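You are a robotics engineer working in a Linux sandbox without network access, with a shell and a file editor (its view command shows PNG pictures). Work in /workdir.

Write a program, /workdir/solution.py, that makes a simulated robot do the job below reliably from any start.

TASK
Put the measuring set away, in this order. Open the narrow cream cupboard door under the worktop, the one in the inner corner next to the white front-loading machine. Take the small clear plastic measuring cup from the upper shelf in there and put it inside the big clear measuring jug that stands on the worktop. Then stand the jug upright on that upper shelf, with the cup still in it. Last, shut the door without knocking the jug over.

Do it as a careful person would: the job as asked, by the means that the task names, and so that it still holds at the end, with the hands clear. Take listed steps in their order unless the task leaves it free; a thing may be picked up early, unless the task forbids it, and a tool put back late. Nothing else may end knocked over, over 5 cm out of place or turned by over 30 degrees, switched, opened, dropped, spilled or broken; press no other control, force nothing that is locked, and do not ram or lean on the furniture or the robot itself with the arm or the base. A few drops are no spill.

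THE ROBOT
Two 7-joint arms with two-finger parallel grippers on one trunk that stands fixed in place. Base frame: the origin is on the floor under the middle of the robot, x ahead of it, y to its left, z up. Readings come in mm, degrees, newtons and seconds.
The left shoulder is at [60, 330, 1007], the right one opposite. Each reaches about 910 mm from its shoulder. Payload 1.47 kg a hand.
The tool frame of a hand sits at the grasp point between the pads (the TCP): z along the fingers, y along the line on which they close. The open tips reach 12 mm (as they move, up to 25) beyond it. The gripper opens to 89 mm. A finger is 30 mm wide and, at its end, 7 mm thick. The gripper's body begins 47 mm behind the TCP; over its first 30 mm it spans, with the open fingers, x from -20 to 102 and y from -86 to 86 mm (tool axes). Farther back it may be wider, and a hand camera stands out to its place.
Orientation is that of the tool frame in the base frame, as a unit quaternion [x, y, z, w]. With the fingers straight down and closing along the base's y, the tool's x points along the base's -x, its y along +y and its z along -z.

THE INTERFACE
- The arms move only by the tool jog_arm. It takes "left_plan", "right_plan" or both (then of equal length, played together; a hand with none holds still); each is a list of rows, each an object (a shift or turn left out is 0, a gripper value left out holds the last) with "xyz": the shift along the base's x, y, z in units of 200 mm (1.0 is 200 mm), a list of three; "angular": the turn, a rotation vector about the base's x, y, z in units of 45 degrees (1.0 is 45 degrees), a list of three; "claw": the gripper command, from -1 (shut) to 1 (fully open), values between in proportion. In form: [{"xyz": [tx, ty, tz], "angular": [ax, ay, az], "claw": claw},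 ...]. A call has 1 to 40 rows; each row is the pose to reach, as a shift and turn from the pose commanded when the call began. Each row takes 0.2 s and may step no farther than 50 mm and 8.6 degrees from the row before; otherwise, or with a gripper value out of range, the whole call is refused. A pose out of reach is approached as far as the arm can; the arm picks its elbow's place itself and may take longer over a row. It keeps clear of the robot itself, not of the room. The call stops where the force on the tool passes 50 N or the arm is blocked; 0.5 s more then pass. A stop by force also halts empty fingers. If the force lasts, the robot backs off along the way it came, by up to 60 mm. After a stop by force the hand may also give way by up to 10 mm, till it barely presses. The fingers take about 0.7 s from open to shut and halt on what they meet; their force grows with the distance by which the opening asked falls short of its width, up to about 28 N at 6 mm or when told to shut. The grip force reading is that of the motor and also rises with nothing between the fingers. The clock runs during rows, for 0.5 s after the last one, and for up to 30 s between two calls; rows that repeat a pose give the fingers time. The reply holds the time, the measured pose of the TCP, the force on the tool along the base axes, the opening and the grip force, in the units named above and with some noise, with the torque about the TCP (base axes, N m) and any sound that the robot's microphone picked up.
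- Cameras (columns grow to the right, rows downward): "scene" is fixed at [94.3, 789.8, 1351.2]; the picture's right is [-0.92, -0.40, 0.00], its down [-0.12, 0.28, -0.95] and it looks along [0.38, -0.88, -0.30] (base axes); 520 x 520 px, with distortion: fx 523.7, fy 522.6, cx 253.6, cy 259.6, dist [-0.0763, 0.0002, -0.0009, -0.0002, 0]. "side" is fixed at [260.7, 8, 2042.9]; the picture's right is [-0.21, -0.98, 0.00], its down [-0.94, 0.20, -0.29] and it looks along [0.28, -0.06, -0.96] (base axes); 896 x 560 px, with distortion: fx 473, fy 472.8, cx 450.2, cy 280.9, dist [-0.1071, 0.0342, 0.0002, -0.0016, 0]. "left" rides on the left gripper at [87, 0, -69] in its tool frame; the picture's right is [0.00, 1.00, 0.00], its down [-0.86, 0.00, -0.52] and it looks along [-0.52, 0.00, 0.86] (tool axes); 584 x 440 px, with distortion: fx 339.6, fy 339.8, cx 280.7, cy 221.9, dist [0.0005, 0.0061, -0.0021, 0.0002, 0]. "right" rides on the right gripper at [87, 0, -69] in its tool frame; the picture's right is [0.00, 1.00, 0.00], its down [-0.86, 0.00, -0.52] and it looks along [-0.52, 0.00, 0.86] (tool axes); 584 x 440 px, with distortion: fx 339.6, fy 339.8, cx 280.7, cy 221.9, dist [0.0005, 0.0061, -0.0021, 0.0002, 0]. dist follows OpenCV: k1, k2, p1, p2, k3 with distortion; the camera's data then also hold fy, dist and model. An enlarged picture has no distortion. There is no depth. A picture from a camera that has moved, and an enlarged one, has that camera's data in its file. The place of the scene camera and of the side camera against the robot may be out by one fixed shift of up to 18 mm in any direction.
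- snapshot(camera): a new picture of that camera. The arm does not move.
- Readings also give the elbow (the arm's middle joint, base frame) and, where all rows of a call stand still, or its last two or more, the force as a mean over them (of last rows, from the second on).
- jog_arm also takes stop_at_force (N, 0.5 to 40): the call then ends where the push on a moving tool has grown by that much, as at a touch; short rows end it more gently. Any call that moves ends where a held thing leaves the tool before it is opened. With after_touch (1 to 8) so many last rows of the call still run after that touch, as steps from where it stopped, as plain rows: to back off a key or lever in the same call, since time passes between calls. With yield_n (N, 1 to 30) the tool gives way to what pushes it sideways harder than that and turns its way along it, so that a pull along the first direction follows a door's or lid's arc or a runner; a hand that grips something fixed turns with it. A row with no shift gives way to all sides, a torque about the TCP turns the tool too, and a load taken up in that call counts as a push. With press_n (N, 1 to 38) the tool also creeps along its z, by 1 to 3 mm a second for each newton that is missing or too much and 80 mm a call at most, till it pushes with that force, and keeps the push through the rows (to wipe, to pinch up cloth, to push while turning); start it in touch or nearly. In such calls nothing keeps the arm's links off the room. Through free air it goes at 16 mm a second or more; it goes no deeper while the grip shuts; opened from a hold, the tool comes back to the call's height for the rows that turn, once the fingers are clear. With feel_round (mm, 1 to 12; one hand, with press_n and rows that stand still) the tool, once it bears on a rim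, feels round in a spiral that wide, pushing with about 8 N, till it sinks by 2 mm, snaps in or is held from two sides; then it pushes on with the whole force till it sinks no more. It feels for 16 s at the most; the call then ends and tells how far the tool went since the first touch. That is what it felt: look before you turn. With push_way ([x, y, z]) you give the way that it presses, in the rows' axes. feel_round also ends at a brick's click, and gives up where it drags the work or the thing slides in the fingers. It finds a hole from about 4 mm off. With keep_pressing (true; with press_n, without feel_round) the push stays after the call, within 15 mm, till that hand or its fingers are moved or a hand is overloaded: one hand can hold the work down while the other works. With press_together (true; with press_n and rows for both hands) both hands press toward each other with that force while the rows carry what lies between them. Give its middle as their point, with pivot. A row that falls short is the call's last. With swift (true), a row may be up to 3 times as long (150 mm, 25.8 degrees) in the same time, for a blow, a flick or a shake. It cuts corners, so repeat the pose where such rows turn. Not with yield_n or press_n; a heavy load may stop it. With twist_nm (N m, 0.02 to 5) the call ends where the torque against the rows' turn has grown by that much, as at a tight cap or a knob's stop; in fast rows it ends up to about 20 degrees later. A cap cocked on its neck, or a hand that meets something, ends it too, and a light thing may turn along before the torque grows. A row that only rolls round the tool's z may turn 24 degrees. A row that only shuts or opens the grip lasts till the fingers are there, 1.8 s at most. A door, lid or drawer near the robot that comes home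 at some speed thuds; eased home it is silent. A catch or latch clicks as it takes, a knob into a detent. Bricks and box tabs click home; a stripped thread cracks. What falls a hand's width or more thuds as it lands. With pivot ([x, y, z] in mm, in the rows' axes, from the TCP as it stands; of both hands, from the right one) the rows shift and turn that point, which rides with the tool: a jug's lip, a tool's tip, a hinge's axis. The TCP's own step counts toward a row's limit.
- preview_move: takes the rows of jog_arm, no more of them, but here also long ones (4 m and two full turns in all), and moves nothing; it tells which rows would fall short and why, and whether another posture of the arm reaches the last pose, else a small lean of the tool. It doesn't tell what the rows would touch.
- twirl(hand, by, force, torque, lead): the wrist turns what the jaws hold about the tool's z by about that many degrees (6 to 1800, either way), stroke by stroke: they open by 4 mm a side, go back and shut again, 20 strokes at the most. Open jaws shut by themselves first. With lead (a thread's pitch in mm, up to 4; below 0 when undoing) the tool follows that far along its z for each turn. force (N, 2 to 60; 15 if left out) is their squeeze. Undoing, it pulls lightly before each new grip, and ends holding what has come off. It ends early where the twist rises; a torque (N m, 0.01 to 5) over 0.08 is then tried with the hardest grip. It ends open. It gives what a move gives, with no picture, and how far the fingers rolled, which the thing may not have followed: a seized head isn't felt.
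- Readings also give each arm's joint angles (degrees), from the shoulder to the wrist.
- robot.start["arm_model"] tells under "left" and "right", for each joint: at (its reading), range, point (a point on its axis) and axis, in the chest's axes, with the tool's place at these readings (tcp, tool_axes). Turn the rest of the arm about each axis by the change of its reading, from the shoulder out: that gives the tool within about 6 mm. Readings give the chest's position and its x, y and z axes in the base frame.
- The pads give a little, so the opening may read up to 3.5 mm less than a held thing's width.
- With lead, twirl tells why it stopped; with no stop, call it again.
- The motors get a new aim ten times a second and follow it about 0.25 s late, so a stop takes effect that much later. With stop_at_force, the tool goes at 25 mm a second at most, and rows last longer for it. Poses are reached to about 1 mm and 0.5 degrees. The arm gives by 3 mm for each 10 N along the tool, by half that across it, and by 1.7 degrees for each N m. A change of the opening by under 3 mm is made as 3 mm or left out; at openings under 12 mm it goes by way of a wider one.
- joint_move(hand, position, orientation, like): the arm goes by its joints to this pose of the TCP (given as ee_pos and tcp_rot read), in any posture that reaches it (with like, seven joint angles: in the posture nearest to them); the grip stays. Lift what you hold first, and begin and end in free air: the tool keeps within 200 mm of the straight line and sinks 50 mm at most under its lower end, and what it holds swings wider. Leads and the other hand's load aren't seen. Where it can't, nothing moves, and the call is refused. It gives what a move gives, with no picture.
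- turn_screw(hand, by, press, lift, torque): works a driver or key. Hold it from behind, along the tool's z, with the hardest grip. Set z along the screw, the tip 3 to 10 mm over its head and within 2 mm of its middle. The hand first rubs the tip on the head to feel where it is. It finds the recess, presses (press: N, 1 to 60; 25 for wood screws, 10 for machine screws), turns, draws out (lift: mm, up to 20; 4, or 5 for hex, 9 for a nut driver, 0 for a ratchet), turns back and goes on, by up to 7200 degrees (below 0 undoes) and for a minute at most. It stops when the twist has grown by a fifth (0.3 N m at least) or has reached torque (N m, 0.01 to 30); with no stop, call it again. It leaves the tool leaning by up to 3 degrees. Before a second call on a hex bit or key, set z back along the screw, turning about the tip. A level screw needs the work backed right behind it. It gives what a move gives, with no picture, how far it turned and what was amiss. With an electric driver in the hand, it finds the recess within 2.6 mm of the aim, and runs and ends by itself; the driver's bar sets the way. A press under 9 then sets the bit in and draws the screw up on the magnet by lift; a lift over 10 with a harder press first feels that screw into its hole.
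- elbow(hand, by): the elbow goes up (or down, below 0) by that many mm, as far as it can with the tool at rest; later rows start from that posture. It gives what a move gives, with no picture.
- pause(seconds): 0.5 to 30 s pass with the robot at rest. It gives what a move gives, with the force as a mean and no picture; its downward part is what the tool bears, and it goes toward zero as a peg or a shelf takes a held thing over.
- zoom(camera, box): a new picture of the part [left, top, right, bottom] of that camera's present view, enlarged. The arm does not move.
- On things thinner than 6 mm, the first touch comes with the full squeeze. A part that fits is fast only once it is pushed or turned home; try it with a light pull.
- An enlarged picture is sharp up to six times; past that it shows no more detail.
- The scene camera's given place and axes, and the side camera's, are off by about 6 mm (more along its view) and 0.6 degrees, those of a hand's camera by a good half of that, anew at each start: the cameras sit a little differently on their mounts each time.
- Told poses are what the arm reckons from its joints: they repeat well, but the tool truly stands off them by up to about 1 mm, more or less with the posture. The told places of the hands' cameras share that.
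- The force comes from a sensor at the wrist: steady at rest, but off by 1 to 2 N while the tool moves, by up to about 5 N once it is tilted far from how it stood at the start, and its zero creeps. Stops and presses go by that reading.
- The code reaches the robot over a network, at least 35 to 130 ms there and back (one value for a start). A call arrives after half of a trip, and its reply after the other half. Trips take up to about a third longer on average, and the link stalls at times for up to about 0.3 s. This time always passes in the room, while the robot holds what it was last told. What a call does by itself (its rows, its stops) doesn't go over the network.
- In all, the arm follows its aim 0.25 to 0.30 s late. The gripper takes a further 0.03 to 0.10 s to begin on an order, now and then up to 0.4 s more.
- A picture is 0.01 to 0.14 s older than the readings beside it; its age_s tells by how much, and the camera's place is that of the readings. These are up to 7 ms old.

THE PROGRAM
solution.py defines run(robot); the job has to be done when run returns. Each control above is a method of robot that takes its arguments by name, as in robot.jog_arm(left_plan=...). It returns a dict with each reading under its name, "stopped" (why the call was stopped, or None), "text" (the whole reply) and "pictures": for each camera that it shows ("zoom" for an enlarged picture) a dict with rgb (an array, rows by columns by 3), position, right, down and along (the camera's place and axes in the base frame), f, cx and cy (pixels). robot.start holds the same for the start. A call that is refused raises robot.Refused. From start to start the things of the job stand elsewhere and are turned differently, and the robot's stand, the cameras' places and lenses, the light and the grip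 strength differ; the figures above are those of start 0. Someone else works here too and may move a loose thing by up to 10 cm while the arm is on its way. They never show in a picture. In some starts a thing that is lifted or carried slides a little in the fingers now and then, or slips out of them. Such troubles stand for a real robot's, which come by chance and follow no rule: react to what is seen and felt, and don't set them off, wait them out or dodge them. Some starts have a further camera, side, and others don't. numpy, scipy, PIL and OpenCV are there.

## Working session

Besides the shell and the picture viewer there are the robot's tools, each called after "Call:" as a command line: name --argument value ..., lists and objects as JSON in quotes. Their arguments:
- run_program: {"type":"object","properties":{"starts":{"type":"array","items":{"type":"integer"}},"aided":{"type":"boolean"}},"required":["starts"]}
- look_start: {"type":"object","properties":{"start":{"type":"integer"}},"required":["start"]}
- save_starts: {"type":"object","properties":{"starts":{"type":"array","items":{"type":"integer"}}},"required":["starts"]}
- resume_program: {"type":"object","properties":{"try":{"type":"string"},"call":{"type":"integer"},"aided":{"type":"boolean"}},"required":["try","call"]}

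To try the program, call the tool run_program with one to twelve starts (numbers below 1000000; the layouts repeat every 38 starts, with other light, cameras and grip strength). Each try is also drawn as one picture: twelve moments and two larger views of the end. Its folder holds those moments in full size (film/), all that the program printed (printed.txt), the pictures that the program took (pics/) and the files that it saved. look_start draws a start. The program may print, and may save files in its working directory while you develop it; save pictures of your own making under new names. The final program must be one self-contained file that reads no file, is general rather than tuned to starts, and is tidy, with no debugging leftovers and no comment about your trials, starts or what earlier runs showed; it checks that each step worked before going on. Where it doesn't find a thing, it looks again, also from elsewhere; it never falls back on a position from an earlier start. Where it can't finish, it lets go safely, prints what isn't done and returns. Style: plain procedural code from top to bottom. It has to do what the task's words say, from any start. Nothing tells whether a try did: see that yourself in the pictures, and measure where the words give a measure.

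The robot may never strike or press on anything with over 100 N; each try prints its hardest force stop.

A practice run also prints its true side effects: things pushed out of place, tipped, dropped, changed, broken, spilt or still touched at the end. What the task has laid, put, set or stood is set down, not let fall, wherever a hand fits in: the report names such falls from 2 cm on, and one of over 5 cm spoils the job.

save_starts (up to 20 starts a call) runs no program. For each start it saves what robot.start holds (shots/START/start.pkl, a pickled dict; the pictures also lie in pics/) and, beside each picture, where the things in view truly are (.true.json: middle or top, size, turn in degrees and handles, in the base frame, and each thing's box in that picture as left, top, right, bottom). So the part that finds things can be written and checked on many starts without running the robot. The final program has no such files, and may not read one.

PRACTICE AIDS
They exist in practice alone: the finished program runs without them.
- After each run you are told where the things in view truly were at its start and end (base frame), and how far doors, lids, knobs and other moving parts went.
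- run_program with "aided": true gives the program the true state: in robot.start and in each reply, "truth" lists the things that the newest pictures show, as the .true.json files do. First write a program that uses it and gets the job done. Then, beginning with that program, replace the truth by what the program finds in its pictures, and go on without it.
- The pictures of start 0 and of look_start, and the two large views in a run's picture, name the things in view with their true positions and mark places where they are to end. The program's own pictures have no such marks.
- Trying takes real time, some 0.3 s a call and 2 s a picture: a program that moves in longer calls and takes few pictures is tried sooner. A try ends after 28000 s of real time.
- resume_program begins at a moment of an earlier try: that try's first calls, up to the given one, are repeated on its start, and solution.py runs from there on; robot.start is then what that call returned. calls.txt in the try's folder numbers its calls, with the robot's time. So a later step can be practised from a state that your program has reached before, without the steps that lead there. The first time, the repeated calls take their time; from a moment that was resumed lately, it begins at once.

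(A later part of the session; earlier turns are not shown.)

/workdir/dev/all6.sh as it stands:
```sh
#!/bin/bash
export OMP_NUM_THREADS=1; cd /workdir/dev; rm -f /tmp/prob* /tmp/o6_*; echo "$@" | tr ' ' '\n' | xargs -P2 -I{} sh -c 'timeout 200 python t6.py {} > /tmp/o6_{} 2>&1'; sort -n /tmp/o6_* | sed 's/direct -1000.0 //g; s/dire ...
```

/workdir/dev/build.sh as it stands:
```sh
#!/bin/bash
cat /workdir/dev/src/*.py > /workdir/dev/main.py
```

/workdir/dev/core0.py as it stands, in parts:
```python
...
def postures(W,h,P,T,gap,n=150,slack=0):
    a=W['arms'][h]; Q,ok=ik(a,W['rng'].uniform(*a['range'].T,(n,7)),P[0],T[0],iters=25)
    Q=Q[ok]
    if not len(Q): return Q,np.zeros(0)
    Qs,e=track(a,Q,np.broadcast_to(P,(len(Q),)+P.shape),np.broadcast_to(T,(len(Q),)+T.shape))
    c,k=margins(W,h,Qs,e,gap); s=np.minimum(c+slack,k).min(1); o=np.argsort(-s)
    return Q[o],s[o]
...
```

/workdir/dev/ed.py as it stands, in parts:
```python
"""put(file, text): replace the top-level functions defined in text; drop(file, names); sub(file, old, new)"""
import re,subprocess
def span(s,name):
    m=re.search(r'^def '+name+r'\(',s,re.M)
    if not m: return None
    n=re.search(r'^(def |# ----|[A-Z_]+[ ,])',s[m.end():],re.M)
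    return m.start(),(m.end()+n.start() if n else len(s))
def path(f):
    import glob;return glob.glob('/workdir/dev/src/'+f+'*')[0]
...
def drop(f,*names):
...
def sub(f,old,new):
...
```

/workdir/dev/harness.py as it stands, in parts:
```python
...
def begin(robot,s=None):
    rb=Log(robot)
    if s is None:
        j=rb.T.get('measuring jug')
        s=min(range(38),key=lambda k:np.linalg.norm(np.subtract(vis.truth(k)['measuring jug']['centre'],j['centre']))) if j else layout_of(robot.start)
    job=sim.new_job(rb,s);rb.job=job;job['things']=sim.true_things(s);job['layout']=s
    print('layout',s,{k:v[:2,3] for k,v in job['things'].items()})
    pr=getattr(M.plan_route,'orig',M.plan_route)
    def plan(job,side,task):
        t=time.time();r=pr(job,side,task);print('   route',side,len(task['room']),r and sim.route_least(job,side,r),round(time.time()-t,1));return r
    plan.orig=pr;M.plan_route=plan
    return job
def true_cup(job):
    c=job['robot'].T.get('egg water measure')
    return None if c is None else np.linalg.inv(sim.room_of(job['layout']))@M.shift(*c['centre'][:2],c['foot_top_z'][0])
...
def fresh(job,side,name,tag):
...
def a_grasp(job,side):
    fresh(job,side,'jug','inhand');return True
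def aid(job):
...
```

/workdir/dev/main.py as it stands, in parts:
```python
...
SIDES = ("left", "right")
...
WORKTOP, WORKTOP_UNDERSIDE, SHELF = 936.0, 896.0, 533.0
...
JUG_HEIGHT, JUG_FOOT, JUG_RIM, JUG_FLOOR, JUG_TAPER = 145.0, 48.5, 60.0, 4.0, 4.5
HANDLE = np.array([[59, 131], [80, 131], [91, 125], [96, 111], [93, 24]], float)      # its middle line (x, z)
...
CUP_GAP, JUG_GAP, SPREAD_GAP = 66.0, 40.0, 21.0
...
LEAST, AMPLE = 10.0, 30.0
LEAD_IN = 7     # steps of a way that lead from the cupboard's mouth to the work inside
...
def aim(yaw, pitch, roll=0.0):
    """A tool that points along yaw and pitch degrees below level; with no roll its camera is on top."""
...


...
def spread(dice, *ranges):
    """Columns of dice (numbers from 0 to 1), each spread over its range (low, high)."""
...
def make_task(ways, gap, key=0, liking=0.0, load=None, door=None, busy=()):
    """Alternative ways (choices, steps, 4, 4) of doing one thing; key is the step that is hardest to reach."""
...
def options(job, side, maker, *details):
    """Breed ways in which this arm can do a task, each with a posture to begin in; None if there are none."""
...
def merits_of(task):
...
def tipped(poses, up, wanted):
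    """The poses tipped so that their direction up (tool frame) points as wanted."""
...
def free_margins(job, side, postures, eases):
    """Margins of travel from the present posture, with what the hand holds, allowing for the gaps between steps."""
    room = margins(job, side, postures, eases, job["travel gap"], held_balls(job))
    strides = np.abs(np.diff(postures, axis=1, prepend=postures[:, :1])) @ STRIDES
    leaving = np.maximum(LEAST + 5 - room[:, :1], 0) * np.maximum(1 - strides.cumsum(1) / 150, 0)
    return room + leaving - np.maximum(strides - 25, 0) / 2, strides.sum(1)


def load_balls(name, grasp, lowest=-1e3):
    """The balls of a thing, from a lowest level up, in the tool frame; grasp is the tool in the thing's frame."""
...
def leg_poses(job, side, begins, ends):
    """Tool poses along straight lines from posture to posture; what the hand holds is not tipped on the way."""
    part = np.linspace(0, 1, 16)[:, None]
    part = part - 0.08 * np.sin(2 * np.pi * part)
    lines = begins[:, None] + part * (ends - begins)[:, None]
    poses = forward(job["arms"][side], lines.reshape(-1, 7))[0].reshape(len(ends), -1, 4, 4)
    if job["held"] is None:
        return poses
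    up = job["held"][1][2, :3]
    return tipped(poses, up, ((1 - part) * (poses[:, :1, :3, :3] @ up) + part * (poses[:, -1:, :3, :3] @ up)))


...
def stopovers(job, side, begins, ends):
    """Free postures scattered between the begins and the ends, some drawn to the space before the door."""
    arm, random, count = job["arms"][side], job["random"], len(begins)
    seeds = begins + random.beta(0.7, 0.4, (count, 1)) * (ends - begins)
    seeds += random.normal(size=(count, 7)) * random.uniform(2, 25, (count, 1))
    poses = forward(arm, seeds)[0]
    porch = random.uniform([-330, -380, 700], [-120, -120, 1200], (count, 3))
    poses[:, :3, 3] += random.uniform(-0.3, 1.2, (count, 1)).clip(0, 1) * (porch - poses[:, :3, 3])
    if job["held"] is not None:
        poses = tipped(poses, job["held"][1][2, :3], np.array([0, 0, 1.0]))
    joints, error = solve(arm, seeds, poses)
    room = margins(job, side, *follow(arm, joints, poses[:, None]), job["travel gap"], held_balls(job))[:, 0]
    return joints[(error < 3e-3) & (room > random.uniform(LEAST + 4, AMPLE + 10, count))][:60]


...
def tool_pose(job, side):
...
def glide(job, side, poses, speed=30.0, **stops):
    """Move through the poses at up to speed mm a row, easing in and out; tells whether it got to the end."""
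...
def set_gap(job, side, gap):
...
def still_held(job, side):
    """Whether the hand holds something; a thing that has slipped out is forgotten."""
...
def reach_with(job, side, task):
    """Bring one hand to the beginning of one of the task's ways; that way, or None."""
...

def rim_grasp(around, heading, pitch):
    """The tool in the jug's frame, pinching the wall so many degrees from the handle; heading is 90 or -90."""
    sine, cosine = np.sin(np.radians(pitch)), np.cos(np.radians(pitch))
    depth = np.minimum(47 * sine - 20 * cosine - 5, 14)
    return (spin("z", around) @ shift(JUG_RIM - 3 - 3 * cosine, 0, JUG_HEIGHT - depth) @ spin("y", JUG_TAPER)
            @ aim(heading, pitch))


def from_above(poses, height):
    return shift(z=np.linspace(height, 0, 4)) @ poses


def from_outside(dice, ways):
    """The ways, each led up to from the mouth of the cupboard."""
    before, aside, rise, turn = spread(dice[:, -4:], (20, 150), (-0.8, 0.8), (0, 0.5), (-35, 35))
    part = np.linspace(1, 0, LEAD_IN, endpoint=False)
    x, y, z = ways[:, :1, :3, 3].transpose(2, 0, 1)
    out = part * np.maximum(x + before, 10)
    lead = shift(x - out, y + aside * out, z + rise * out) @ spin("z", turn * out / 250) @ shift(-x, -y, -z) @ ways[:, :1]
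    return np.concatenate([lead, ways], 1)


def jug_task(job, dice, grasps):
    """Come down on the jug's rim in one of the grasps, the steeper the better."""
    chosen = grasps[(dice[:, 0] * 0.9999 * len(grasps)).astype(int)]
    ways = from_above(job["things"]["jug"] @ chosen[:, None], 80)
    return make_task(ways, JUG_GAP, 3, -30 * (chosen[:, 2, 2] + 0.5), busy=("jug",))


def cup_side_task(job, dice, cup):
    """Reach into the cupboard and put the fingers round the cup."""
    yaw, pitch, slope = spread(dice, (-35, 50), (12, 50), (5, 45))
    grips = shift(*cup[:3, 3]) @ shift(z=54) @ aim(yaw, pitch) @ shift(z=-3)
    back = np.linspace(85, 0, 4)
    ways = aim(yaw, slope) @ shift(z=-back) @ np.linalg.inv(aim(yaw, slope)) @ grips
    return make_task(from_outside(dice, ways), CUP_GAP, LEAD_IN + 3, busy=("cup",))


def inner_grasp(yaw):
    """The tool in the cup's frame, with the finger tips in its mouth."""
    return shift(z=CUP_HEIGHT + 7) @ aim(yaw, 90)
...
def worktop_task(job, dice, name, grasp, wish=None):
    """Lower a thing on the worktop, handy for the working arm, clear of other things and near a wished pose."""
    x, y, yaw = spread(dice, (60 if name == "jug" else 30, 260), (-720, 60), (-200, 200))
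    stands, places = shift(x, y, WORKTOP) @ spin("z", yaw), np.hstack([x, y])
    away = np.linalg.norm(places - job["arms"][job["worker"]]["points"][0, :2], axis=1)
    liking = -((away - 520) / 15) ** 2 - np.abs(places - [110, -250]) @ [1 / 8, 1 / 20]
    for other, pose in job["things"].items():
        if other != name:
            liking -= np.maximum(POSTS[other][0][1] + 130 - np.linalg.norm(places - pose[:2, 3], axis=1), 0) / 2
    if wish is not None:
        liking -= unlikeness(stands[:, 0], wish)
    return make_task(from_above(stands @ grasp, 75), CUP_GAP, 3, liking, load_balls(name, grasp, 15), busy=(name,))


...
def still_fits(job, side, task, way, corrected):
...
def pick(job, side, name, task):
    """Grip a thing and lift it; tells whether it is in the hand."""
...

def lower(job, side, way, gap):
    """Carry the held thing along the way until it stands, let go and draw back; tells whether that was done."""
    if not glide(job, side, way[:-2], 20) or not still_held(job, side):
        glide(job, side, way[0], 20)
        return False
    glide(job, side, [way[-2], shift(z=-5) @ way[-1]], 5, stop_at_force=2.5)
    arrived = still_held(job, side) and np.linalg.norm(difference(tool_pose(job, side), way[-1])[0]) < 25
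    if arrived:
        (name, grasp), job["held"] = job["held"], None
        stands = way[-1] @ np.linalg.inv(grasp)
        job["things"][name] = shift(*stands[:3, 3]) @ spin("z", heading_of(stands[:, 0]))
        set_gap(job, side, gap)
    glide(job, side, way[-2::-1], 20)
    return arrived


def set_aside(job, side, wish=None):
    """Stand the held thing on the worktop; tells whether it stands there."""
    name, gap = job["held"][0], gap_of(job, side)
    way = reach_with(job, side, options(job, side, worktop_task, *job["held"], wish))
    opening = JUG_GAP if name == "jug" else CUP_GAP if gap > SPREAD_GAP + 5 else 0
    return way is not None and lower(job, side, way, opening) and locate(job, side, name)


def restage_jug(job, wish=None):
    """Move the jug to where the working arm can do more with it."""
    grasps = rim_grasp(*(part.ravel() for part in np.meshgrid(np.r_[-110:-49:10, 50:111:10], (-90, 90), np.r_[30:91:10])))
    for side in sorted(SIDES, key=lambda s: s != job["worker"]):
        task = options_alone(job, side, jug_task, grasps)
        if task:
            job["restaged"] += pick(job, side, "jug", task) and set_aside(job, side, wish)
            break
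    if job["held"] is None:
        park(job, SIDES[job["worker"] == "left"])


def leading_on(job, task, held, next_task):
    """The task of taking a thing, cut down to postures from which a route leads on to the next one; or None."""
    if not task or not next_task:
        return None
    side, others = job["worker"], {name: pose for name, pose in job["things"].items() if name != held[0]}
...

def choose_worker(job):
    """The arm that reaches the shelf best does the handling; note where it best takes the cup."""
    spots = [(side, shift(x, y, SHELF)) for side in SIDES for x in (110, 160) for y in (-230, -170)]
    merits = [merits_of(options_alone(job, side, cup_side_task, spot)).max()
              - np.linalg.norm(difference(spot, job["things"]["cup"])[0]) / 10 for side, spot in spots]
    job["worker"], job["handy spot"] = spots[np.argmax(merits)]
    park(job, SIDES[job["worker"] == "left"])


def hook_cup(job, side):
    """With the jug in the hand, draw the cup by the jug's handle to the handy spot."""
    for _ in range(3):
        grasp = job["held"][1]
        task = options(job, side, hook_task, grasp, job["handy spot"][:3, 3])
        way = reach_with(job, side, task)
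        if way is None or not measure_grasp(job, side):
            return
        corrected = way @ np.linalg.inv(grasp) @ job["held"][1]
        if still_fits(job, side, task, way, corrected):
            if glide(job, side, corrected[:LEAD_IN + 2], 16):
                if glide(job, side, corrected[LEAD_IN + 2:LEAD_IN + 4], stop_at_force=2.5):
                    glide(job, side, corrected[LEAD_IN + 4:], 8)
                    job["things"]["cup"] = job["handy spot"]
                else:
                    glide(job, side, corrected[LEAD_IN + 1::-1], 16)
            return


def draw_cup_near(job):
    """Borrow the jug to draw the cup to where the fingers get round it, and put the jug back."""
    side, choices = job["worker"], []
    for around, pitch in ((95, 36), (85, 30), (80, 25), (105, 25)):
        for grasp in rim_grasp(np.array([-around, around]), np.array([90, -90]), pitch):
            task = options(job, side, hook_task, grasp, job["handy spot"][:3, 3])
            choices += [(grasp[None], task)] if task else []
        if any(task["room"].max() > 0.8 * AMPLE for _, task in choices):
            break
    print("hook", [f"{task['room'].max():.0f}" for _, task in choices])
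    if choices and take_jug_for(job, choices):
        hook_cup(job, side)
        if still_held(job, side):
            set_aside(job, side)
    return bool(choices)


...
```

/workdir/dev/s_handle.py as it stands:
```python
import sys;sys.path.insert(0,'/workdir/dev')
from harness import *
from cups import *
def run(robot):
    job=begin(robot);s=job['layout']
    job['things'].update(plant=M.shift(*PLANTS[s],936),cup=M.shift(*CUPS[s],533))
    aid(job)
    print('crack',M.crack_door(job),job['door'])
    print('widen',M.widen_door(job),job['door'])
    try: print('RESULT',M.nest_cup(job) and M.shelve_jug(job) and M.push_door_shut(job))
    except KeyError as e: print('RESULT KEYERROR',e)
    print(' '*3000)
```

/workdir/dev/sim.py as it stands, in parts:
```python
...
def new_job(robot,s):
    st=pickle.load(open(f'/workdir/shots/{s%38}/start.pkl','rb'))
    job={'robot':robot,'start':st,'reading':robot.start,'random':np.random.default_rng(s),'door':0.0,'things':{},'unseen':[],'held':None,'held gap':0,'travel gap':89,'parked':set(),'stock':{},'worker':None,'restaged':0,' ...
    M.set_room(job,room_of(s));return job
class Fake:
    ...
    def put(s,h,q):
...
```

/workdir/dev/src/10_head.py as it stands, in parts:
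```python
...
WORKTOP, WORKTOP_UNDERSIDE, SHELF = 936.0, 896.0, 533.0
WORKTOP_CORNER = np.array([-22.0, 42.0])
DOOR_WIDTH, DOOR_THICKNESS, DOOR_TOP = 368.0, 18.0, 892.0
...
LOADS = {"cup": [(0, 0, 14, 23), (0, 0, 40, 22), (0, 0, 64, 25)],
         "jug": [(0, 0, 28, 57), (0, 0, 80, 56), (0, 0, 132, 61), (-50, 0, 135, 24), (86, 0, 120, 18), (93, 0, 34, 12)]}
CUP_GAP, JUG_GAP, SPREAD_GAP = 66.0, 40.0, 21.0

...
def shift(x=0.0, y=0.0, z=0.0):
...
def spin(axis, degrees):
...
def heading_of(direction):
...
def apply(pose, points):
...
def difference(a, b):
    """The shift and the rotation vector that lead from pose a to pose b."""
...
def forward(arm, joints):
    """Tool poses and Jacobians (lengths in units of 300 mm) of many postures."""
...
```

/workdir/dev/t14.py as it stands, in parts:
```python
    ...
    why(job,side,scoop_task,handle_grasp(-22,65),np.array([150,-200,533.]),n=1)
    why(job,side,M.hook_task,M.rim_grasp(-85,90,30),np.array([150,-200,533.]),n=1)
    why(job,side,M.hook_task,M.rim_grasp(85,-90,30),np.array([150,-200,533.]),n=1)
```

```bash
cd /workdir/dev; cp -r src /tmp/src_hook; cat > /tmp/e.py <<'EOF'
from ed import *
drop('60','hook_task')
sub('10','''         "jug": [(0, 0, 28, 57), (0, 0, 80, 56), (0, 0, 132, 61), (-50, 0, 135, 24), (86, 0, 120, 18), (93, 0, 34, 12)]}''',
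'''         "jug": [(-12, 0, 12, 36), (0, 0, 55, 53), (0, 0, 90, 56), (-58, 0, 132, 14), (86, 0, 120, 18), (93, 0, 34, 14)]
         + [(radius * np.cos(a), radius * np.sin(a), z, 15) for radius, z in ((36, 13), (46, 132)) for a in np.r_[0:6:0.785]]}''')
sub('10','66.0, 40.0, 21.0','66.0, 48.0, 17.0')
sub('10','WORKTOP_CORNER = np','WALLS = np.array([-351.0, -18.0])\nWORKTOP_CORNER = np')
put('60','''
def rim_grasp(around, heading, pitch):
    """The tool in the jug's frame, pinching the wall so many degrees from the handle; heading is 90 or -90."""
    sine, cosine = np.sin(np.radians(pitch)), np.cos(np.radians(pitch))
    depth = np.minimum(47 * sine - 20 * cosine - 3, 20)
    return (spin("z", around) @ shift(JUG_RIM - 3 - 3 * cosine, 0, JUG_HEIGHT - depth) @ spin("y", JUG_TAPER)
            @ aim(heading, pitch))

def handle_grasp(pitch, height):
    """The tool in the jug's frame, gripping the handle from behind."""
    return shift(HANDLE[-1, 0] + 1, 0, height) @ aim(180, pitch) @ shift(z=-10)

def from_outside(dice, ways):
    """The ways, each led up to from the mouth of the cupboard."""
    before, aside, rise, turn = spread(dice[:, -4:], (20, 150), (-0.8, 0.8), (0, 0.5), (-35, 35))
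    part = np.linspace(1, 0, LEAD_IN, endpoint=False)
    x, y, z = ways[:, :1, :3, 3].transpose(2, 0, 1)
    out = part * np.maximum(x + before, 10)
    lead = shift(x - out, y + aside * out, z + rise * out) @ spin("z", turn * out / 250) @ shift(-x, -y, -z) @ ways[:, :1]
    return np.concatenate([lead, ways], 1)

def jug_task(job, dice, grasps):
    """Come down on the jug in one of the grasps, the steeper the better."""
    chosen = grasps[(dice[:, 0] * 0.9999 * len(grasps)).astype(int)]
    ways = from_above(job["things"]["jug"] @ chosen[:, None], max(90, JUG_HEIGHT + 45 - grasps[:, 2, 3].min()))
    return make_task(ways, JUG_GAP, 3, -30 * (chosen[:, 2, 2] + 0.5), busy=("jug",))

def cover_task(job, dice, grasp, goal):
    """Lower the held jug, mouth down, over the cup, draw the cup to the goal in it and lift it off."""
    yaw, last_yaw, high_tilt, low_tilt = spread(dice, (-30, 50), (-30, 55), (-25, 15), (-2, 15))
    cup = job["things"]["cup"][:3, 3]
    part = np.concatenate([np.zeros(3), np.linspace(0, 1, 8), np.ones(3)])
    behind = np.array([-5, 40, 40, 40] + [28] * 7 + [45] * 3)
    height = np.array([92, 90, 50] + [16] * 9 + [52, 92])
    tilt = low_tilt + (high_tilt - low_tilt) * (height - 16) / 76
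    mouths = (shift(*(cup + part[:, None] * (goal - cup)).T) @ spin("z", yaw + part * (last_yaw - yaw))
              @ shift(behind, 0, height) @ spin("y", tilt) @ shift(-JUG_RIM))
    hold = spin("y", 180) @ shift(z=-JUG_HEIGHT) @ grasp
    mouths = from_outside(dice, mouths @ hold) @ np.linalg.inv(hold)
    spare = np.minimum(np.linalg.norm(mouths[..., :2, 3] - mouths[:, [LEAD_IN + 2], :2, 3], axis=-1) / 6, 20)
    mouths[..., 1, 3] = mouths[..., 1, 3].clip(WALLS[0] + JUG_RIM + spare, WALLS[1] - JUG_RIM - spare)
    return make_task(mouths @ hold, 22, LEAD_IN + 3, -(np.abs(last_yaw - yaw) + np.abs(high_tilt) + np.abs(low_tilt - 8)) / 10,
                     load_balls("jug", grasp) - [0, 0, 0, 16], busy=("cup", "jug"))

def shelf_task(job, dice, grasp):
    """Carry the held jug into the cupboard and lower it on the shelf."""
    x, y, yaw = spread(dice, (135, 260), (-260, -110), (-35, 55))
    jugs = shift(x, y, SHELF) @ spin("z", yaw + 180)
    return make_task(from_outside(dice, from_above(jugs @ grasp, 63)), JUG_GAP, LEAD_IN + 3,
                     np.minimum(x, 180) / 4 - np.abs(y + 185) / 10, load_balls("jug", grasp, 15), busy=("jug", "cup"))
''',after='rim_grasp')
sub('60','(60 if name == "jug" else 30, 260)','(42 if name == "jug" else 30, 260)')
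put('20','''
def upward(job):
    """The direction, in the tool frame, that has to stay about upright in travel; None if none has to."""
    return job["held"][1][2, :3] if job["held"] is not None and not job["turning over"] else None
''',after='held_balls')
sub('20','''    if job["held"] is None:
        return poses
    up = job["held"][1][2, :3]
''','''    up = upward(job)
    if up is None:
        return poses
''')
sub('20','''    if job["held"] is not None:
        poses = tipped(poses, job["held"][1][2, :3], np''','''    if upward(job) is not None:
        poses = tipped(poses, upward(job), np''')
sub('20','''    if job["held"] is None:
        return postures
    return postures[forward(job["arms"][side], postures)[0][:, 2, :3] @ job["held"][1][2, :3] > 0.92]''','''    if upward(job) is None:
        return postures
    return postures[forward(job["arms"][side], postures)[0][:, 2, :3] @ upward(job) > 0.92]''')
drop('70','hook_cup')
put('70','''
def lower(job, side, way, gap):
    """Carry the held thing along the way until it stands, let go and draw back; tells whether that was done."""
    if not glide(job, side, way[:-3], 20) or not still_held(job, side):
        glide(job, side, way[-4::-1], 20)
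        return False
    glide(job, side, [*way[-3:], shift(z=-22) @ way[-1]], 5, stop_at_force=7 if job["held"][0] == "jug" else 2.5)
    arrived = still_held(job, side) and np.linalg.norm(difference(tool_pose(job, side), way[-1])[0]) < 35
    if arrived:
        (name, grasp), job["held"] = job["held"], None
        stands = way[-1] @ np.linalg.inv(grasp)
        job["things"][name] = shift(*stands[:3, 3]) @ spin("z", heading_of(stands[:, 0]))
        set_gap(job, side, gap)
    glide(job, side, way[-2::-1], 20)
    return arrived

def cover_and_draw(job, side):
    """With the jug in the hand, cover the cup and draw it to the handy spot."""
    for _ in range(3):
        grasp = job["held"][1]
        task = options(job, side, cover_task, grasp, job["handy spot"][:3, 3])
        way = reach_with(job, side, task)
        if way is None or not measure_grasp(job, side):
            return
        corrected = way @ np.linalg.inv(grasp) @ job["held"][1]
        if still_fits(job, side, task, way, corrected):
            if glide(job, side, corrected[:LEAD_IN + 2], 16):
                measure_grasp(job, side)
                if glide(job, side, corrected[LEAD_IN + 2:LEAD_IN + 4], stop_at_force=2.5):
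                    measure_grasp(job, side)
                    glide(job, side, corrected[LEAD_IN + 4:], 8)
                    job["things"]["cup"] = job["handy spot"]
                    measure_grasp(job, side)
                else:
                    glide(job, side, corrected[LEAD_IN + 1::-1], 16)
            return

def draw_cup_near(job):
    """Borrow the jug to draw the cup to where the fingers get round it, and put the jug back."""
    side, choices = job["worker"], []
    for grasp in handle_grasp(np.array([10, -6]), np.array([65, 55])):
        task = options(job, side, cover_task, grasp, job["handy spot"][:3, 3])
        choices += [(grasp, task)] if task else []
    print("cover", [f"{task['room'].max():.0f}" for _, task in choices])
    if choices and take_jug_for(job, choices, True):
        cover_and_draw(job, side)
        if still_held(job, side):
            set_aside(job, side)
    return bool(choices)

def take_jug_for(job, choices, turning_over):
    """Take the jug for one of the choices (grasp, task); tells whether it is held. It may be turned round instead."""
    side, job["turning over"] = job["worker"], turning_over
    choices = sorted(choices, key=lambda choice: -merits_of(choice[1]).max())
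    good = [choice for choice in choices if choice[1]["room"].max() > 0.7 * min(choices[0][1]["room"].max(), AMPLE)]
    for grasp, task in choices if job["restaged"] > 2 else good:
        take = leading_on(job, options(job, side, jug_task, grasp[None]), ("jug", grasp), task)
        if take:
            return pick(job, side, "jug", take)
    for grasp, task in choices:
        take = leading_on(job, options(job, side, worktop_task, "jug", grasp), ("jug", grasp), task)
        if take:
            restage_jug(job, take["ways"][np.argmax(merits_of(take)), -1] @ np.linalg.inv(grasp))
            break
    return False

def shelve_jug(job):
    """Stand the jug on the upper shelf."""
    side, choices = job["worker"], []
    for grasp in handle_grasp(np.array([20, 35, 50]), np.array([80, 90, 100])):
        task = options(job, side, shelf_task, grasp)
        choices += [(grasp, task)] if task else []
    print("shelf", [f"{task['room'].max():.0f}" for _, task in choices])
    for _ in range(6 if choices else 0):
        if job["held"] is not None or not know(job, "jug"):
            return False
        if take_jug_for(job, choices, False):
            way = reach_with(job, side, options(job, side, shelf_task, job["held"][1]))
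            if way is not None and lower(job, side, way, JUG_GAP):
                return locate(job, side, "jug")
            if still_held(job, side):
                set_aside(job, side)
    return False
''',after='choose_worker')
sub('70','np.r_[30:91:10]','np.r_[40:91:10]')
sub('70','''    for side in sorted(SIDES, key=lambda s: s != job["worker"]):''','''    job["turning over"] = False
    for side in sorted(SIDES, key=lambda s: s != job["worker"]):''')
sub('70','''        if still_held(job, side):
            set_aside(job, side)
    return bool(choices)''','''        if still_held(job, side):
            set_aside(job, side)
    job["turning over"] = False
    return bool(choices)''')
EOF
PYTHONPATH=. python /tmp/e.py; sed -i "s/'restaged':0,/'restaged':0,'turning over':False,/" sim.py; time ./all6.sh 0 1 3 4 5 6 7 8 10 11 12 13 14 15
```

```text
                                               ~~~~~~~~~~~~~^^^^^
                                               ~~~~~~~~~~~~~^^^^^
                                               ~~~~~~~~~~~~~^^^^^
                                               ~~~~~~~~~~~~~^^^^^
                                               ~~~~~~~~~~~~~^^^^^
                                               ~~~~~~~~~~~~~^^^^^
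                                               ~~~~~~~~~~~~~^^^^^
                                               ~~~~~~~~~~~~~^^^^^
                                               ~~~~~~~~~~~~~^^^^^
                                               ~~~~~~~~~~~~~^^^^^
                                           ~~~~~~~~~~^^^^^
                                           ~~~~~~~~~~^^^^^
                                           ~~~~~~~~~~^^^^^
                                           ~~~~~~~~~~^^^^^
                                           ~~~~~~~~~~^^^^^
                                           ~~~~~~~~~~^^^^^
                                           ~~~~~~~~~~^^^^^
                                           ~~~~~~~~~~^^^^^
                                           ~~~~~~~~~~^^^^^
                                           ~~~~~~~~~~^^^^^
                                      ~~~~~~~~~~~~~~~~~~~^~~~~~~~~~~~~~~~~~~~~~~~~~~~~~~~~
                                      ~~~~~~~~~~~~~~~~~~~^~~~~~~~~~~~~~~~~~~~~~~~~~~~~~~~~
                                      ~~~~~~~~~~~~~~~~~~~^~~~~~~~~~~~~~~~~~~~~~~~~~~~~~~~~
                                      ~~~~~~~~~~~~~~~~~~~^~~~~~~~~~~~~~~~~~~~~~~~~~~~~~~~~
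                                      ~~~~~~~~~~~~~~~~~~~^~~~~~~~~~~~~~~~~~~~~~~~~~~~~~~~~
                                      ~~~~~~~~~~~~~~~~~~~^~~~~~~~~~~~~~~~~~~~~~~~~~~~~~~~~
                                      ~~~~~~~~~~~~~~~~~~~^~~~~~~~~~~~~~~~~~~~~~~~~~~~~~~~~
                                      ~~~~~~~~~~~~~~~~~~~^~~~~~~~~~~~~~~~~~~~~~~~~~~~~~~~~
                                      ~~~~~~~~~~~~~~~~~~~^~~~~~~~~~~~~~~~~~~~~~~~~~~~~~~~~
                                      ~~~~~~~~~~~~~~~~~~~^~~~~~~~~~~~~~~~~~~~~~~~~~~~~~~~~
           ~~~~~~~~~^^^^^
           ~~~~~~~~~^^^^^
           ~~~~~~~~~^^^^^
           ~~~~~~~~~^^^^^
           ~~~~~~~~~^^^^^
           ~~~~~~~~~^^^^^
           ~~~~~~~~~^^^^^
           ~~~~~~~~~^^^^^
           ~~~~~~~~~^^^^^
           ~~~~~~~~~^^^^^
    if merits_of(task).max() < 2.4 * LEAST and draw_cup_near(job):
    if merits_of(task).max() < 2.4 * LEAST and draw_cup_near(job):
    if merits_of(task).max() < 2.4 * LEAST and draw_cup_near(job):
    if merits_of(task).max() < 2.4 * LEAST and draw_cup_near(job):
    if merits_of(task).max() < 2.4 * LEAST and draw_cup_near(job):
    if merits_of(task).max() < 2.4 * LEAST and draw_cup_near(job):
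    if merits_of(task).max() < 2.4 * LEAST and draw_cup_near(job):
    if merits_of(task).max() < 2.4 * LEAST and draw_cup_near(job):
    if merits_of(task).max() < 2.4 * LEAST and draw_cup_near(job):
    if merits_of(task).max() < 2.4 * LEAST and draw_cup_near(job):
    if not fetch_cup(job):
    if not fetch_cup(job):
    if not fetch_cup(job):
    if not fetch_cup(job):
    if not fetch_cup(job):
    if not fetch_cup(job):
    if not fetch_cup(job):
    if not fetch_cup(job):
    if not fetch_cup(job):
    if not fetch_cup(job):
    spare = np.minimum(np.linalg.norm(mouths[..., :2, 3] - mouths[:, [LEAD_IN + 2], :2, 3], axis=-1) / 6, 20)
    spare = np.minimum(np.linalg.norm(mouths[..., :2, 3] - mouths[:, [LEAD_IN + 2], :2, 3], axis=-1) / 6, 20)
    spare = np.minimum(np.linalg.norm(mouths[..., :2, 3] - mouths[:, [LEAD_IN + 2], :2, 3], axis=-1) / 6, 20)
    spare = np.minimum(np.linalg.norm(mouths[..., :2, 3] - mouths[:, [LEAD_IN + 2], :2, 3], axis=-1) / 6, 20)
    spare = np.minimum(np.linalg.norm(mouths[..., :2, 3] - mouths[:, [LEAD_IN + 2], :2, 3], axis=-1) / 6, 20)
    spare = np.minimum(np.linalg.norm(mouths[..., :2, 3] - mouths[:, [LEAD_IN + 2], :2, 3], axis=-1) / 6, 20)
    spare = np.minimum(np.linalg.norm(mouths[..., :2, 3] - mouths[:, [LEAD_IN + 2], :2, 3], axis=-1) / 6, 20)
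    spare = np.minimum(np.linalg.norm(mouths[..., :2, 3] - mouths[:, [LEAD_IN + 2], :2, 3], axis=-1) / 6, 20)
    spare = np.minimum(np.linalg.norm(mouths[..., :2, 3] - mouths[:, [LEAD_IN + 2], :2, 3], axis=-1) / 6, 20)
    spare = np.minimum(np.linalg.norm(mouths[..., :2, 3] - mouths[:, [LEAD_IN + 2], :2, 3], axis=-1) / 6, 20)
    task = maker(job, dice, *details)
    task = maker(job, dice, *details)
    task = maker(job, dice, *details)
    task = maker(job, dice, *details)
    task = maker(job, dice, *details)
    task = maker(job, dice, *details)
    task = maker(job, dice, *details)
    task = maker(job, dice, *details)
    task = maker(job, dice, *details)
    task = maker(job, dice, *details)
    task = options(job, side, cover_task, grasp, job["handy spot"][:3, 3])
    task = options(job, side, cover_task, grasp, job["handy spot"][:3, 3])
    task = options(job, side, cover_task, grasp, job["handy spot"][:3, 3])
    task = options(job, side, cover_task, grasp, job["handy spot"][:3, 3])
    task = options(job, side, cover_task, grasp, job["handy spot"][:3, 3])
    task = options(job, side, cover_task, grasp, job["handy spot"][:3, 3])
    task = options(job, side, cover_task, grasp, job["handy spot"][:3, 3])
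    task = options(job, side, cover_task, grasp, job["handy spot"][:3, 3])
    task = options(job, side, cover_task, grasp, job["handy spot"][:3, 3])
    task = options(job, side, cover_task, grasp, job["handy spot"][:3, 3])
    with contextlib.redirect_stdout(o): ok=M.nest_cup(job) and M.shelve_jug(job)
    with contextlib.redirect_stdout(o): ok=M.nest_cup(job) and M.shelve_jug(job)
    with contextlib.redirect_stdout(o): ok=M.nest_cup(job) and M.shelve_jug(job)
    with contextlib.redirect_stdout(o): ok=M.nest_cup(job) and M.shelve_jug(job)
    with contextlib.redirect_stdout(o): ok=M.nest_cup(job) and M.shelve_jug(job)
    with contextlib.redirect_stdout(o): ok=M.nest_cup(job) and M.shelve_jug(job)
    with contextlib.redirect_stdout(o): ok=M.nest_cup(job) and M.shelve_jug(job)
    with contextlib.redirect_stdout(o): ok=M.nest_cup(job) and M.shelve_jug(job)
    with contextlib.redirect_stdout(o): ok=M.nest_cup(job) and M.shelve_jug(job)
    with contextlib.redirect_stdout(o): ok=M.nest_cup(job) and M.shelve_jug(job)
  File "/workdir/dev/main.py", line 1125, in draw_cup_near
  File "/workdir/dev/main.py", line 1125, in draw_cup_near
  File "/workdir/dev/main.py", line 1125, in draw_cup_near
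  File "/workdir/dev/main.py", line 1125, in draw_cup_near
  File "/workdir/dev/main.py", line 1125, in draw_cup_near
  File "/workdir/dev/main.py", line 1125, in draw_cup_near
  File "/workdir/dev/main.py", line 1125, in draw_cup_near
  File "/workdir/dev/main.py", line 1125, in draw_cup_near
  File "/workdir/dev/main.py", line 1125, in draw_cup_near
  File "/workdir/dev/main.py", line 1125, in draw_cup_near
  File "/workdir/dev/main.py", line 1141, in fetch_cup
  File "/workdir/dev/main.py", line 1141, in fetch_cup
  File "/workdir/dev/main.py", line 1141, in fetch_cup
  File "/workdir/dev/main.py", line 1141, in fetch_cup
  File "/workdir/dev/main.py", line 1141, in fetch_cup
  File "/workdir/dev/main.py", line 1141, in fetch_cup
  File "/workdir/dev/main.py", line 1141, in fetch_cup
  File "/workdir/dev/main.py", line 1141, in fetch_cup
  File "/workdir/dev/main.py", line 1141, in fetch_cup
  File "/workdir/dev/main.py", line 1141, in fetch_cup
  File "/workdir/dev/main.py", line 1177, in nest_cup
  File "/workdir/dev/main.py", line 1177, in nest_cup
  File "/workdir/dev/main.py", line 1177, in nest_cup
  File "/workdir/dev/main.py", line 1177, in nest_cup
  File "/workdir/dev/main.py", line 1177, in nest_cup
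  File "/workdir/dev/main.py", line 1177, in nest_cup
  File "/workdir/dev/main.py", line 1177, in nest_cup
  File "/workdir/dev/main.py", line 1177, in nest_cup
  File "/workdir/dev/main.py", line 1177, in nest_cup
  File "/workdir/dev/main.py", line 1177, in nest_cup
  File "/workdir/dev/main.py", line 386, in options
  File "/workdir/dev/main.py", line 386, in options
  File "/workdir/dev/main.py", line 386, in options
  File "/workdir/dev/main.py", line 386, in options
  File "/workdir/dev/main.py", line 386, in options
  File "/workdir/dev/main.py", line 386, in options
  File "/workdir/dev/main.py", line 386, in options
  File "/workdir/dev/main.py", line 386, in options
  File "/workdir/dev/main.py", line 386, in options
  File "/workdir/dev/main.py", line 386, in options
  File "/workdir/dev/main.py", line 921, in cover_task
  File "/workdir/dev/main.py", line 921, in cover_task
  File "/workdir/dev/main.py", line 921, in cover_task
  File "/workdir/dev/main.py", line 921, in cover_task
  File "/workdir/dev/main.py", line 921, in cover_task
  File "/workdir/dev/main.py", line 921, in cover_task
  File "/workdir/dev/main.py", line 921, in cover_task
  File "/workdir/dev/main.py", line 921, in cover_task
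  File "/workdir/dev/main.py", line 921, in cover_task
  File "/workdir/dev/main.py", line 921, in cover_task
  File "/workdir/dev/t6.py", line 20, in <module>
  File "/workdir/dev/t6.py", line 20, in <module>
  File "/workdir/dev/t6.py", line 20, in <module>
  File "/workdir/dev/t6.py", line 20, in <module>
  File "/workdir/dev/t6.py", line 20, in <module>
  File "/workdir/dev/t6.py", line 20, in <module>
  File "/workdir/dev/t6.py", line 20, in <module>
  File "/workdir/dev/t6.py", line 20, in <module>
  File "/workdir/dev/t6.py", line 20, in <module>
  File "/workdir/dev/t6.py", line 20, in <module>
0 True 203 28 60 32 |Rcup 37 30 |Rjug 35 33 |Rcup 48 21 shelf 30 30 30 21 |Rjug 14 23 
Traceback (most recent call last):
Traceback (most recent call last):
Traceback (most recent call last):
Traceback (most recent call last):
Traceback (most recent call last):
Traceback (most recent call last):
Traceback (most recent call last):
Traceback (most recent call last):
Traceback (most recent call last):
Traceback (most recent call last):
ValueError: operands could not be broadcast together with shapes (2000,21,2) (1,2000,2) 
ValueError: operands could not be broadcast together with shapes (2000,21,2) (1,2000,2) 
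ValueError: operands could not be broadcast together with shapes (2000,21,2) (1,2000,2) 
ValueError: operands could not be broadcast together with shapes (2000,21,2) (1,2000,2) 
ValueError: operands could not be broadcast together with shapes (2000,21,2) (1,2000,2) 
ValueError: operands could not be broadcast together with shapes (2000,21,2) (1,2000,2) 
ValueError: operands could not be broadcast together with shapes (2000,21,2) (1,2000,2) 
ValueError: operands could not be broadcast together with shapes (2000,21,2) (1,2000,2) 
ValueError: operands could not be broadcast together with shapes (2000,21,2) (1,2000,2) 
ValueError: operands could not be broadcast together with shapes (2000,21,2) (1,2000,2) 
1 True 160 26 60 41 |Rcup 41 30 |Rcup 31 25 shelf 30 30 30 10 |Rjug 28 24 
3 True 178 21 58 direct 55 36 |Rcup 37 35 |Rjug 28 35 |Rcup 37 20 shelf 30 30 30 26 |Rjug 31 27 
4 True 148 19 63 37 |Rcup 45 30 |Rcup 35 24 shelf 30 30 30 32 |Rjug 31 32 
real	1m9.921s
user	2m12.314s
sys	0m5.360s
```

```bash
cd /workdir/dev; python - <<'EOF'
from ed import *
sub('60','mouths[:, [LEAD_IN + 2], :2, 3]','mouths[:, LEAD_IN + 2, None, :2, 3]')
EOF
cat > all6.sh <<'EOF'
#!/bin/bash
export OMP_NUM_THREADS=1; cd /workdir/dev; rm -f /tmp/prob* /tmp/o6_*; echo "$@" | tr ' ' '\n' | xargs -P2 -I{} sh -c 'timeout 250 python t6.py {} 2>&1 | tail -n 1 > /tmp/o6_{}'; sort -n /tmp/o6_* | sed 's/direct -1000.0 //g; s/direct 60.0 //g; s/\.0 / /g'
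EOF
time ./all6.sh 5 6 7 8 10 11 12 13 14 15
```

```text
5 True 262 40 54 cover 48 48 31 |Rjug 33 44 cover 49 51 13 |Rjug 36 31 30 24 |Rcup 40 26 |Rcup 32 22 shelf 30 30 30 39 |Rjug 34 25 
6 True 238 34 60 cover 33 35 18 |Rjug 26 26 34 45 |Rcup 30 35 |Rcup 31 23 shelf 30 30 30 30 |Rjug 33 30 
7 True 273 40 65 cover 45 50 26 |Rjug 36 26 cover 50 51 38 |Rjug 42 28 30 35 |Rcup 31 34 |Rcup 30 25 shelf 30 30 30 23 |Rjug 36 35 33 
8 True 240 36 71 cover 33 36 28 |Rjug 38 29 23 33 |Rcup 38 37 |Rcup 40 16 shelf 30 30 30 32 |Rjug 30 30 
10 True 274 46 68 cover 36 35 19 |Rjug 21 33 cover 36 35 19 |Rjug 30 20 25 26 |Rcup 32 46 |Rcup 39 22 shelf 30 30 30 29 |Rjug 29 29 
11 True 260 37 63 cover 36 35 29 |Rjug 39 49 cover 36 34 25 |Rjug 42 29 32 26 |Rcup 30 29 |Rcup 38 22 shelf 30 30 30 11 |Rjug 34 21 
12 True 209 32 63 cover 27 35 15 |Rjug 15 19 31 35 |Rcup 33 34 |Rcup 37 23 shelf 30 30 30 37 |Rjug 33 48 
13 True 275 50 61 cover 47 43 23 |Ljug 48 34 cover 49 41 19 |Ljug 34 29 34 30 |Lcup 33 33 |Lcup 33 21 shelf 30 30 30 19 |Ljug 31 None 17 
14 True 210 31 50 cover 44 42 29 |Rjug 39 26 27 25 |Rcup 33 32 |Rcup 42 22 shelf 30 30 30 34 |Rjug 37 31 
15 True 226 30 58 cover 33 34 33 |Rjug 39 34 31 20 |Rcup 33 32 |Rcup 36 22 shelf 30 30 30 39 |Rjug 35 25 
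real	3m21.917s
user	6m2.067s
sys	0m15.022s
```

```bash
cd /workdir/dev; python - <<'EOF'
import pickle
v=pickle.load(open('/workdir/runs/024_start4/v060_in.pkl','rb'));print(v['truth']['measuring jug']);print(v['truth']['egg water measure'])
v=pickle.load(open('/workdir/runs/024_start4/v009_in.pkl','rb'));print(v['truth']['measuring jug'])
s=open('harness.py').read()
s=s.replace('''    fresh(job,side,'jug','inhand');return True''','''    fresh(job,side,'jug','inhand');j=job['robot'].T['measuring jug'];X=M.tool_pose(job,side)@np.linalg.inv(job['held'][1])
    Y=fit_true_jug(j,job['base'],X);d=M.difference(np.eye(4),np.linalg.inv(X)@Y);print('   in hand off by',d[0],d[1]);job['held']='jug',np.linalg.inv(Y)@M.tool_pose(job,side);return True''')
s+='''
A_=np.linspace(0,2*np.pi,72);HULL=np.vstack([np.c_[48.5*np.cos(A_),48.5*np.sin(A_),0*A_],np.c_[60*np.cos(A_),60*np.sin(A_),145+0*A_],[[-72,0,145],[98,0,20],[101,0,111],[96,0,130],[82,0,136]]])
def fit_true_jug(j,base,X):
    h=M.apply(base,np.array(j['handles'],float))[0];a=np.arange(-25,25,.25);H=M.shift(93.7,0,79.5)
    Y=X@H@M.spin('y',a);Y[:,:3,3]=h;Y=Y@np.linalg.inv(H);z=M.apply(Y,HULL)[...,2]
    Y=Y[np.argmin(np.abs(z.min(1)-j['foot_top_z'][0])+np.abs(z.max(1)-j['foot_top_z'][1]))]
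    c=M.apply(base,np.array([j['centre']],float))[0];d=(M.heading_of(h-c)-M.heading_of(Y[:,0])+180)%360-180
    return M.shift(*h)@M.spin('z',d)@M.shift(*-h)@Y
'''
open('harness.py','w').write(s)
EOF
cp s_handle.py ../solution.py
```

```text
{'name': 'measuring jug', 'centre': [666.0, -210.0, 1104.0], 'size': [173.0, 120.0, 145.0], 'yaw': -162.0, 'tilt': 17, 'foot_top_z': [1009.0, 1200.0], 'handles': [[595.0, -232.0, 1135.0]]}
{'name': 'egg water measure', 'centre': [698.0, -200.0, 1061.0], 'size': [46.0, 45.0, 75.0], 'yaw': -156.0, 'tilt': 17, 'foot_top_z': [1018.0, 1104.0]}
{'name': 'measuring jug', 'centre': [642.0, -237.0, 1008.0], 'size': [173.0, 120.0, 145.0], 'yaw': -163.0, 'tilt': 0, 'foot_top_z': [936.0, 1081.0], 'handles': [[565.0, -261.0, 1016.0]]}
```

Call:
run_program --starts '[4,11,5,15]' --aided true

```text
start 4: the program ran to its end; ended at 327 s after 136 calls; force stops 0; side effects: none; picture: runs/025_start4/film.png
truly, at the start (base frame, mm): corner cupboard door middle [604.0, -120.0, 530.0], turned to 0.0 degrees (shut 0.0, open 72.0); measuring jug middle [642.0, -237.0, 1008.0], turned -163.0 degrees
truly, at the end (base frame, mm): corner cupboard door middle [604.0, -120.0, 530.0], turned to -0.0 degrees (shut 0.0, open 72.0); measuring jug middle [724.0, -224.0, 605.0], turned 159.0 degrees; tumble dryer start button middle [662.0, 90.0, 762.0], slid to -0.0 (shut 0.0, open 2.0); tumble dryer power button middle [619.0, 133.0, 762.0], slid to -0.0 (shut 0.0, open 2.0); tumble dryer programme dial middle [497.0, 244.0, 778.0], turned to -0.0 degrees (shut 0.0, open 300.0)
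truly, parts that move: corner cupboard door turns from 0 (shut) to 72 (open) degrees: 0 at the start, 0 to 70.6 on the way, -0 at the end; tumble dryer start button slides from 0 (shut) to 2 (open) mm: -0 at the start, -0 to -0 on the way, -0 at the end; tumble dryer power button slides from 0 (shut) to 2 (open) mm: -0 at the start, -0 to -0 on the way, -0 at the end; tumble dryer programme dial turns from 0 (shut) to 300 (open) degrees: -0 at the start, -0 to -0 on the way, -0 at the end; washing machine start button slides from 0 (shut) to 2 (open) mm: -0 at the start, -0 to -0 on the way, -0 at the end; tumble dryer door turns from 0 (shut) to 100 (open) degrees: 0 at the start, 0 to 0 on the way, 0 at the end; dishwasher door turns from 0 (shut) to 88 (open) degrees: -0 at the start, -0 to -0 on the way, -0 at the end

start 11: the program ran to its end; ended at 401 s after 183 calls; force stops 0; side effects: none; picture: runs/025_start11/film.png
truly, at the start (base frame, mm): corner cupboard door middle [604.0, -190.0, 530.0], turned to 0.0 degrees (shut 0.0, open 72.0); measuring jug middle [638.0, -189.0, 1008.0], turned 39.0 degrees
truly, at the end (base frame, mm): corner cupboard door middle [604.0, -190.0, 530.0], turned to -0.0 degrees (shut 0.0, open 72.0); measuring jug middle [716.0, -294.0, 605.0], turned 130.0 degrees; tumble dryer start button middle [662.0, 20.0, 762.0], slid to -0.0 (shut 0.0, open 2.0); tumble dryer power button middle [619.0, 62.0, 762.0], slid to -0.0 (shut 0.0, open 2.0); tumble dryer programme dial middle [497.0, 173.0, 778.0], turned to -0.0 degrees (shut 0.0, open 300.0); potted thyme middle [570.0, -513.0, 1046.0], turned -135.0 degrees
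truly, parts that move: corner cupboard door turns from 0 (shut) to 72 (open) degrees: 0 at the start, 0 to 69.9 on the way, -0 at the end; tumble dryer start button slides from 0 (shut) to 2 (open) mm: -0 at the start, -0 to -0 on the way, -0 at the end; tumble dryer power button slides from 0 (shut) to 2 (open) mm: -0 at the start, -0 to -0 on the way, -0 at the end; tumble dryer programme dial turns from 0 (shut) to 300 (open) degrees: -0 at the start, -0 to -0 on the way, -0 at the end; washing machine start button slides from 0 (shut) to 2 (open) mm: -0 at the start, -0 to -0 on the way, -0 at the end; tumble dryer door turns from 0 (shut) to 100 (open) degrees: 0 at the start, 0 to 0 on the way, 0 at the end; dishwasher door turns from 0 (shut) to 88 (open) degrees: -0 at the start, -0 to -0 on the way, -0 at the end

start 5: the program ran to its end; ended at 377 s after 165 calls; force stops 0; side effects: none; picture: runs/025_start5/film.png
truly, at the start (base frame, mm): corner cupboard door middle [604.0, -120.0, 530.0], turned to 0.0 degrees (shut 0.0, open 72.0); measuring jug middle [824.0, -247.0, 1008.0], turned 59.0 degrees
truly, at the end (base frame, mm): corner cupboard door middle [604.0, -120.0, 530.0], turned to -0.0 degrees (shut 0.0, open 72.0); measuring jug middle [729.0, -229.0, 605.0], turned 134.0 degrees; tumble dryer start button middle [662.0, 90.0, 762.0], slid to -0.0 (shut 0.0, open 2.0); tumble dryer power button middle [619.0, 133.0, 762.0], slid to -0.0 (shut 0.0, open 2.0); tumble dryer programme dial middle [497.0, 244.0, 778.0], turned to -0.0 degrees (shut 0.0, open 300.0)
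truly, parts that move: corner cupboard door turns from 0 (shut) to 72 (open) degrees: 0 at the start, 0 to 69.4 on the way, -0 at the end; tumble dryer start button slides from 0 (shut) to 2 (open) mm: -0 at the start, -0 to -0 on the way, -0 at the end; tumble dryer power button slides from 0 (shut) to 2 (open) mm: -0 at the start, -0 to -0 on the way, -0 at the end; tumble dryer programme dial turns from 0 (shut) to 300 (open) degrees: -0 at the start, -0 to -0 on the way, -0 at the end; tumble dryer door turns from 0 (shut) to 100 (open) degrees: 0 at the start, 0 to 0 on the way, 0 at the end; dishwasher door turns from 0 (shut) to 88 (open) degrees: -0 at the start, -0 to -0 on the way, -0 at the end

start 15: the program ran to its end; ended at 490 s after 212 calls; force stops 0; side effects: none; picture: runs/025_start15/film.png
truly, at the start (base frame, mm): corner cupboard door middle [604.0, -120.0, 530.0], turned to 0.0 degrees (shut 0.0, open 72.0); measuring jug middle [654.0, -150.0, 1008.0], turned 162.0 degrees
truly, at the end (base frame, mm): corner cupboard door middle [604.0, -120.0, 530.0], turned to -0.0 degrees (shut 0.0, open 72.0); measuring jug middle [712.0, -230.0, 605.0], turned 147.0 degrees; tumble dryer start button middle [662.0, 90.0, 762.0], slid to -0.0 (shut 0.0, open 2.0); tumble dryer power button middle [619.0, 133.0, 762.0], slid to -0.0 (shut 0.0, open 2.0); tumble dryer programme dial middle [497.0, 244.0, 778.0], turned to -0.0 degrees (shut 0.0, open 300.0); potted thyme middle [715.0, -414.0, 1046.0], turned -135.0 degrees
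truly, parts that move: corner cupboard door turns from 0 (shut) to 72 (open) degrees: 0 at the start, 0 to 69.8 on the way, -0 at the end; tumble dryer start button slides from 0 (shut) to 2 (open) mm: -0 at the start, -0 to -0 on the way, -0 at the end; tumble dryer power button slides from 0 (shut) to 2 (open) mm: -0 at the start, -0 to -0 on the way, -0 at the end; tumble dryer programme dial turns from 0 (shut) to 300 (open) degrees: -0 at the start, -0 to -0 on the way, -0 at the end; tumble dryer door turns from 0 (shut) to 100 (open) degrees: 0 at the start, 0 to 0 on the way, 0 at the end; dishwasher door turns from 0 (shut) to 88 (open) degrees: -0 at the start, -0 to -0 on the way, -0 at the end
```

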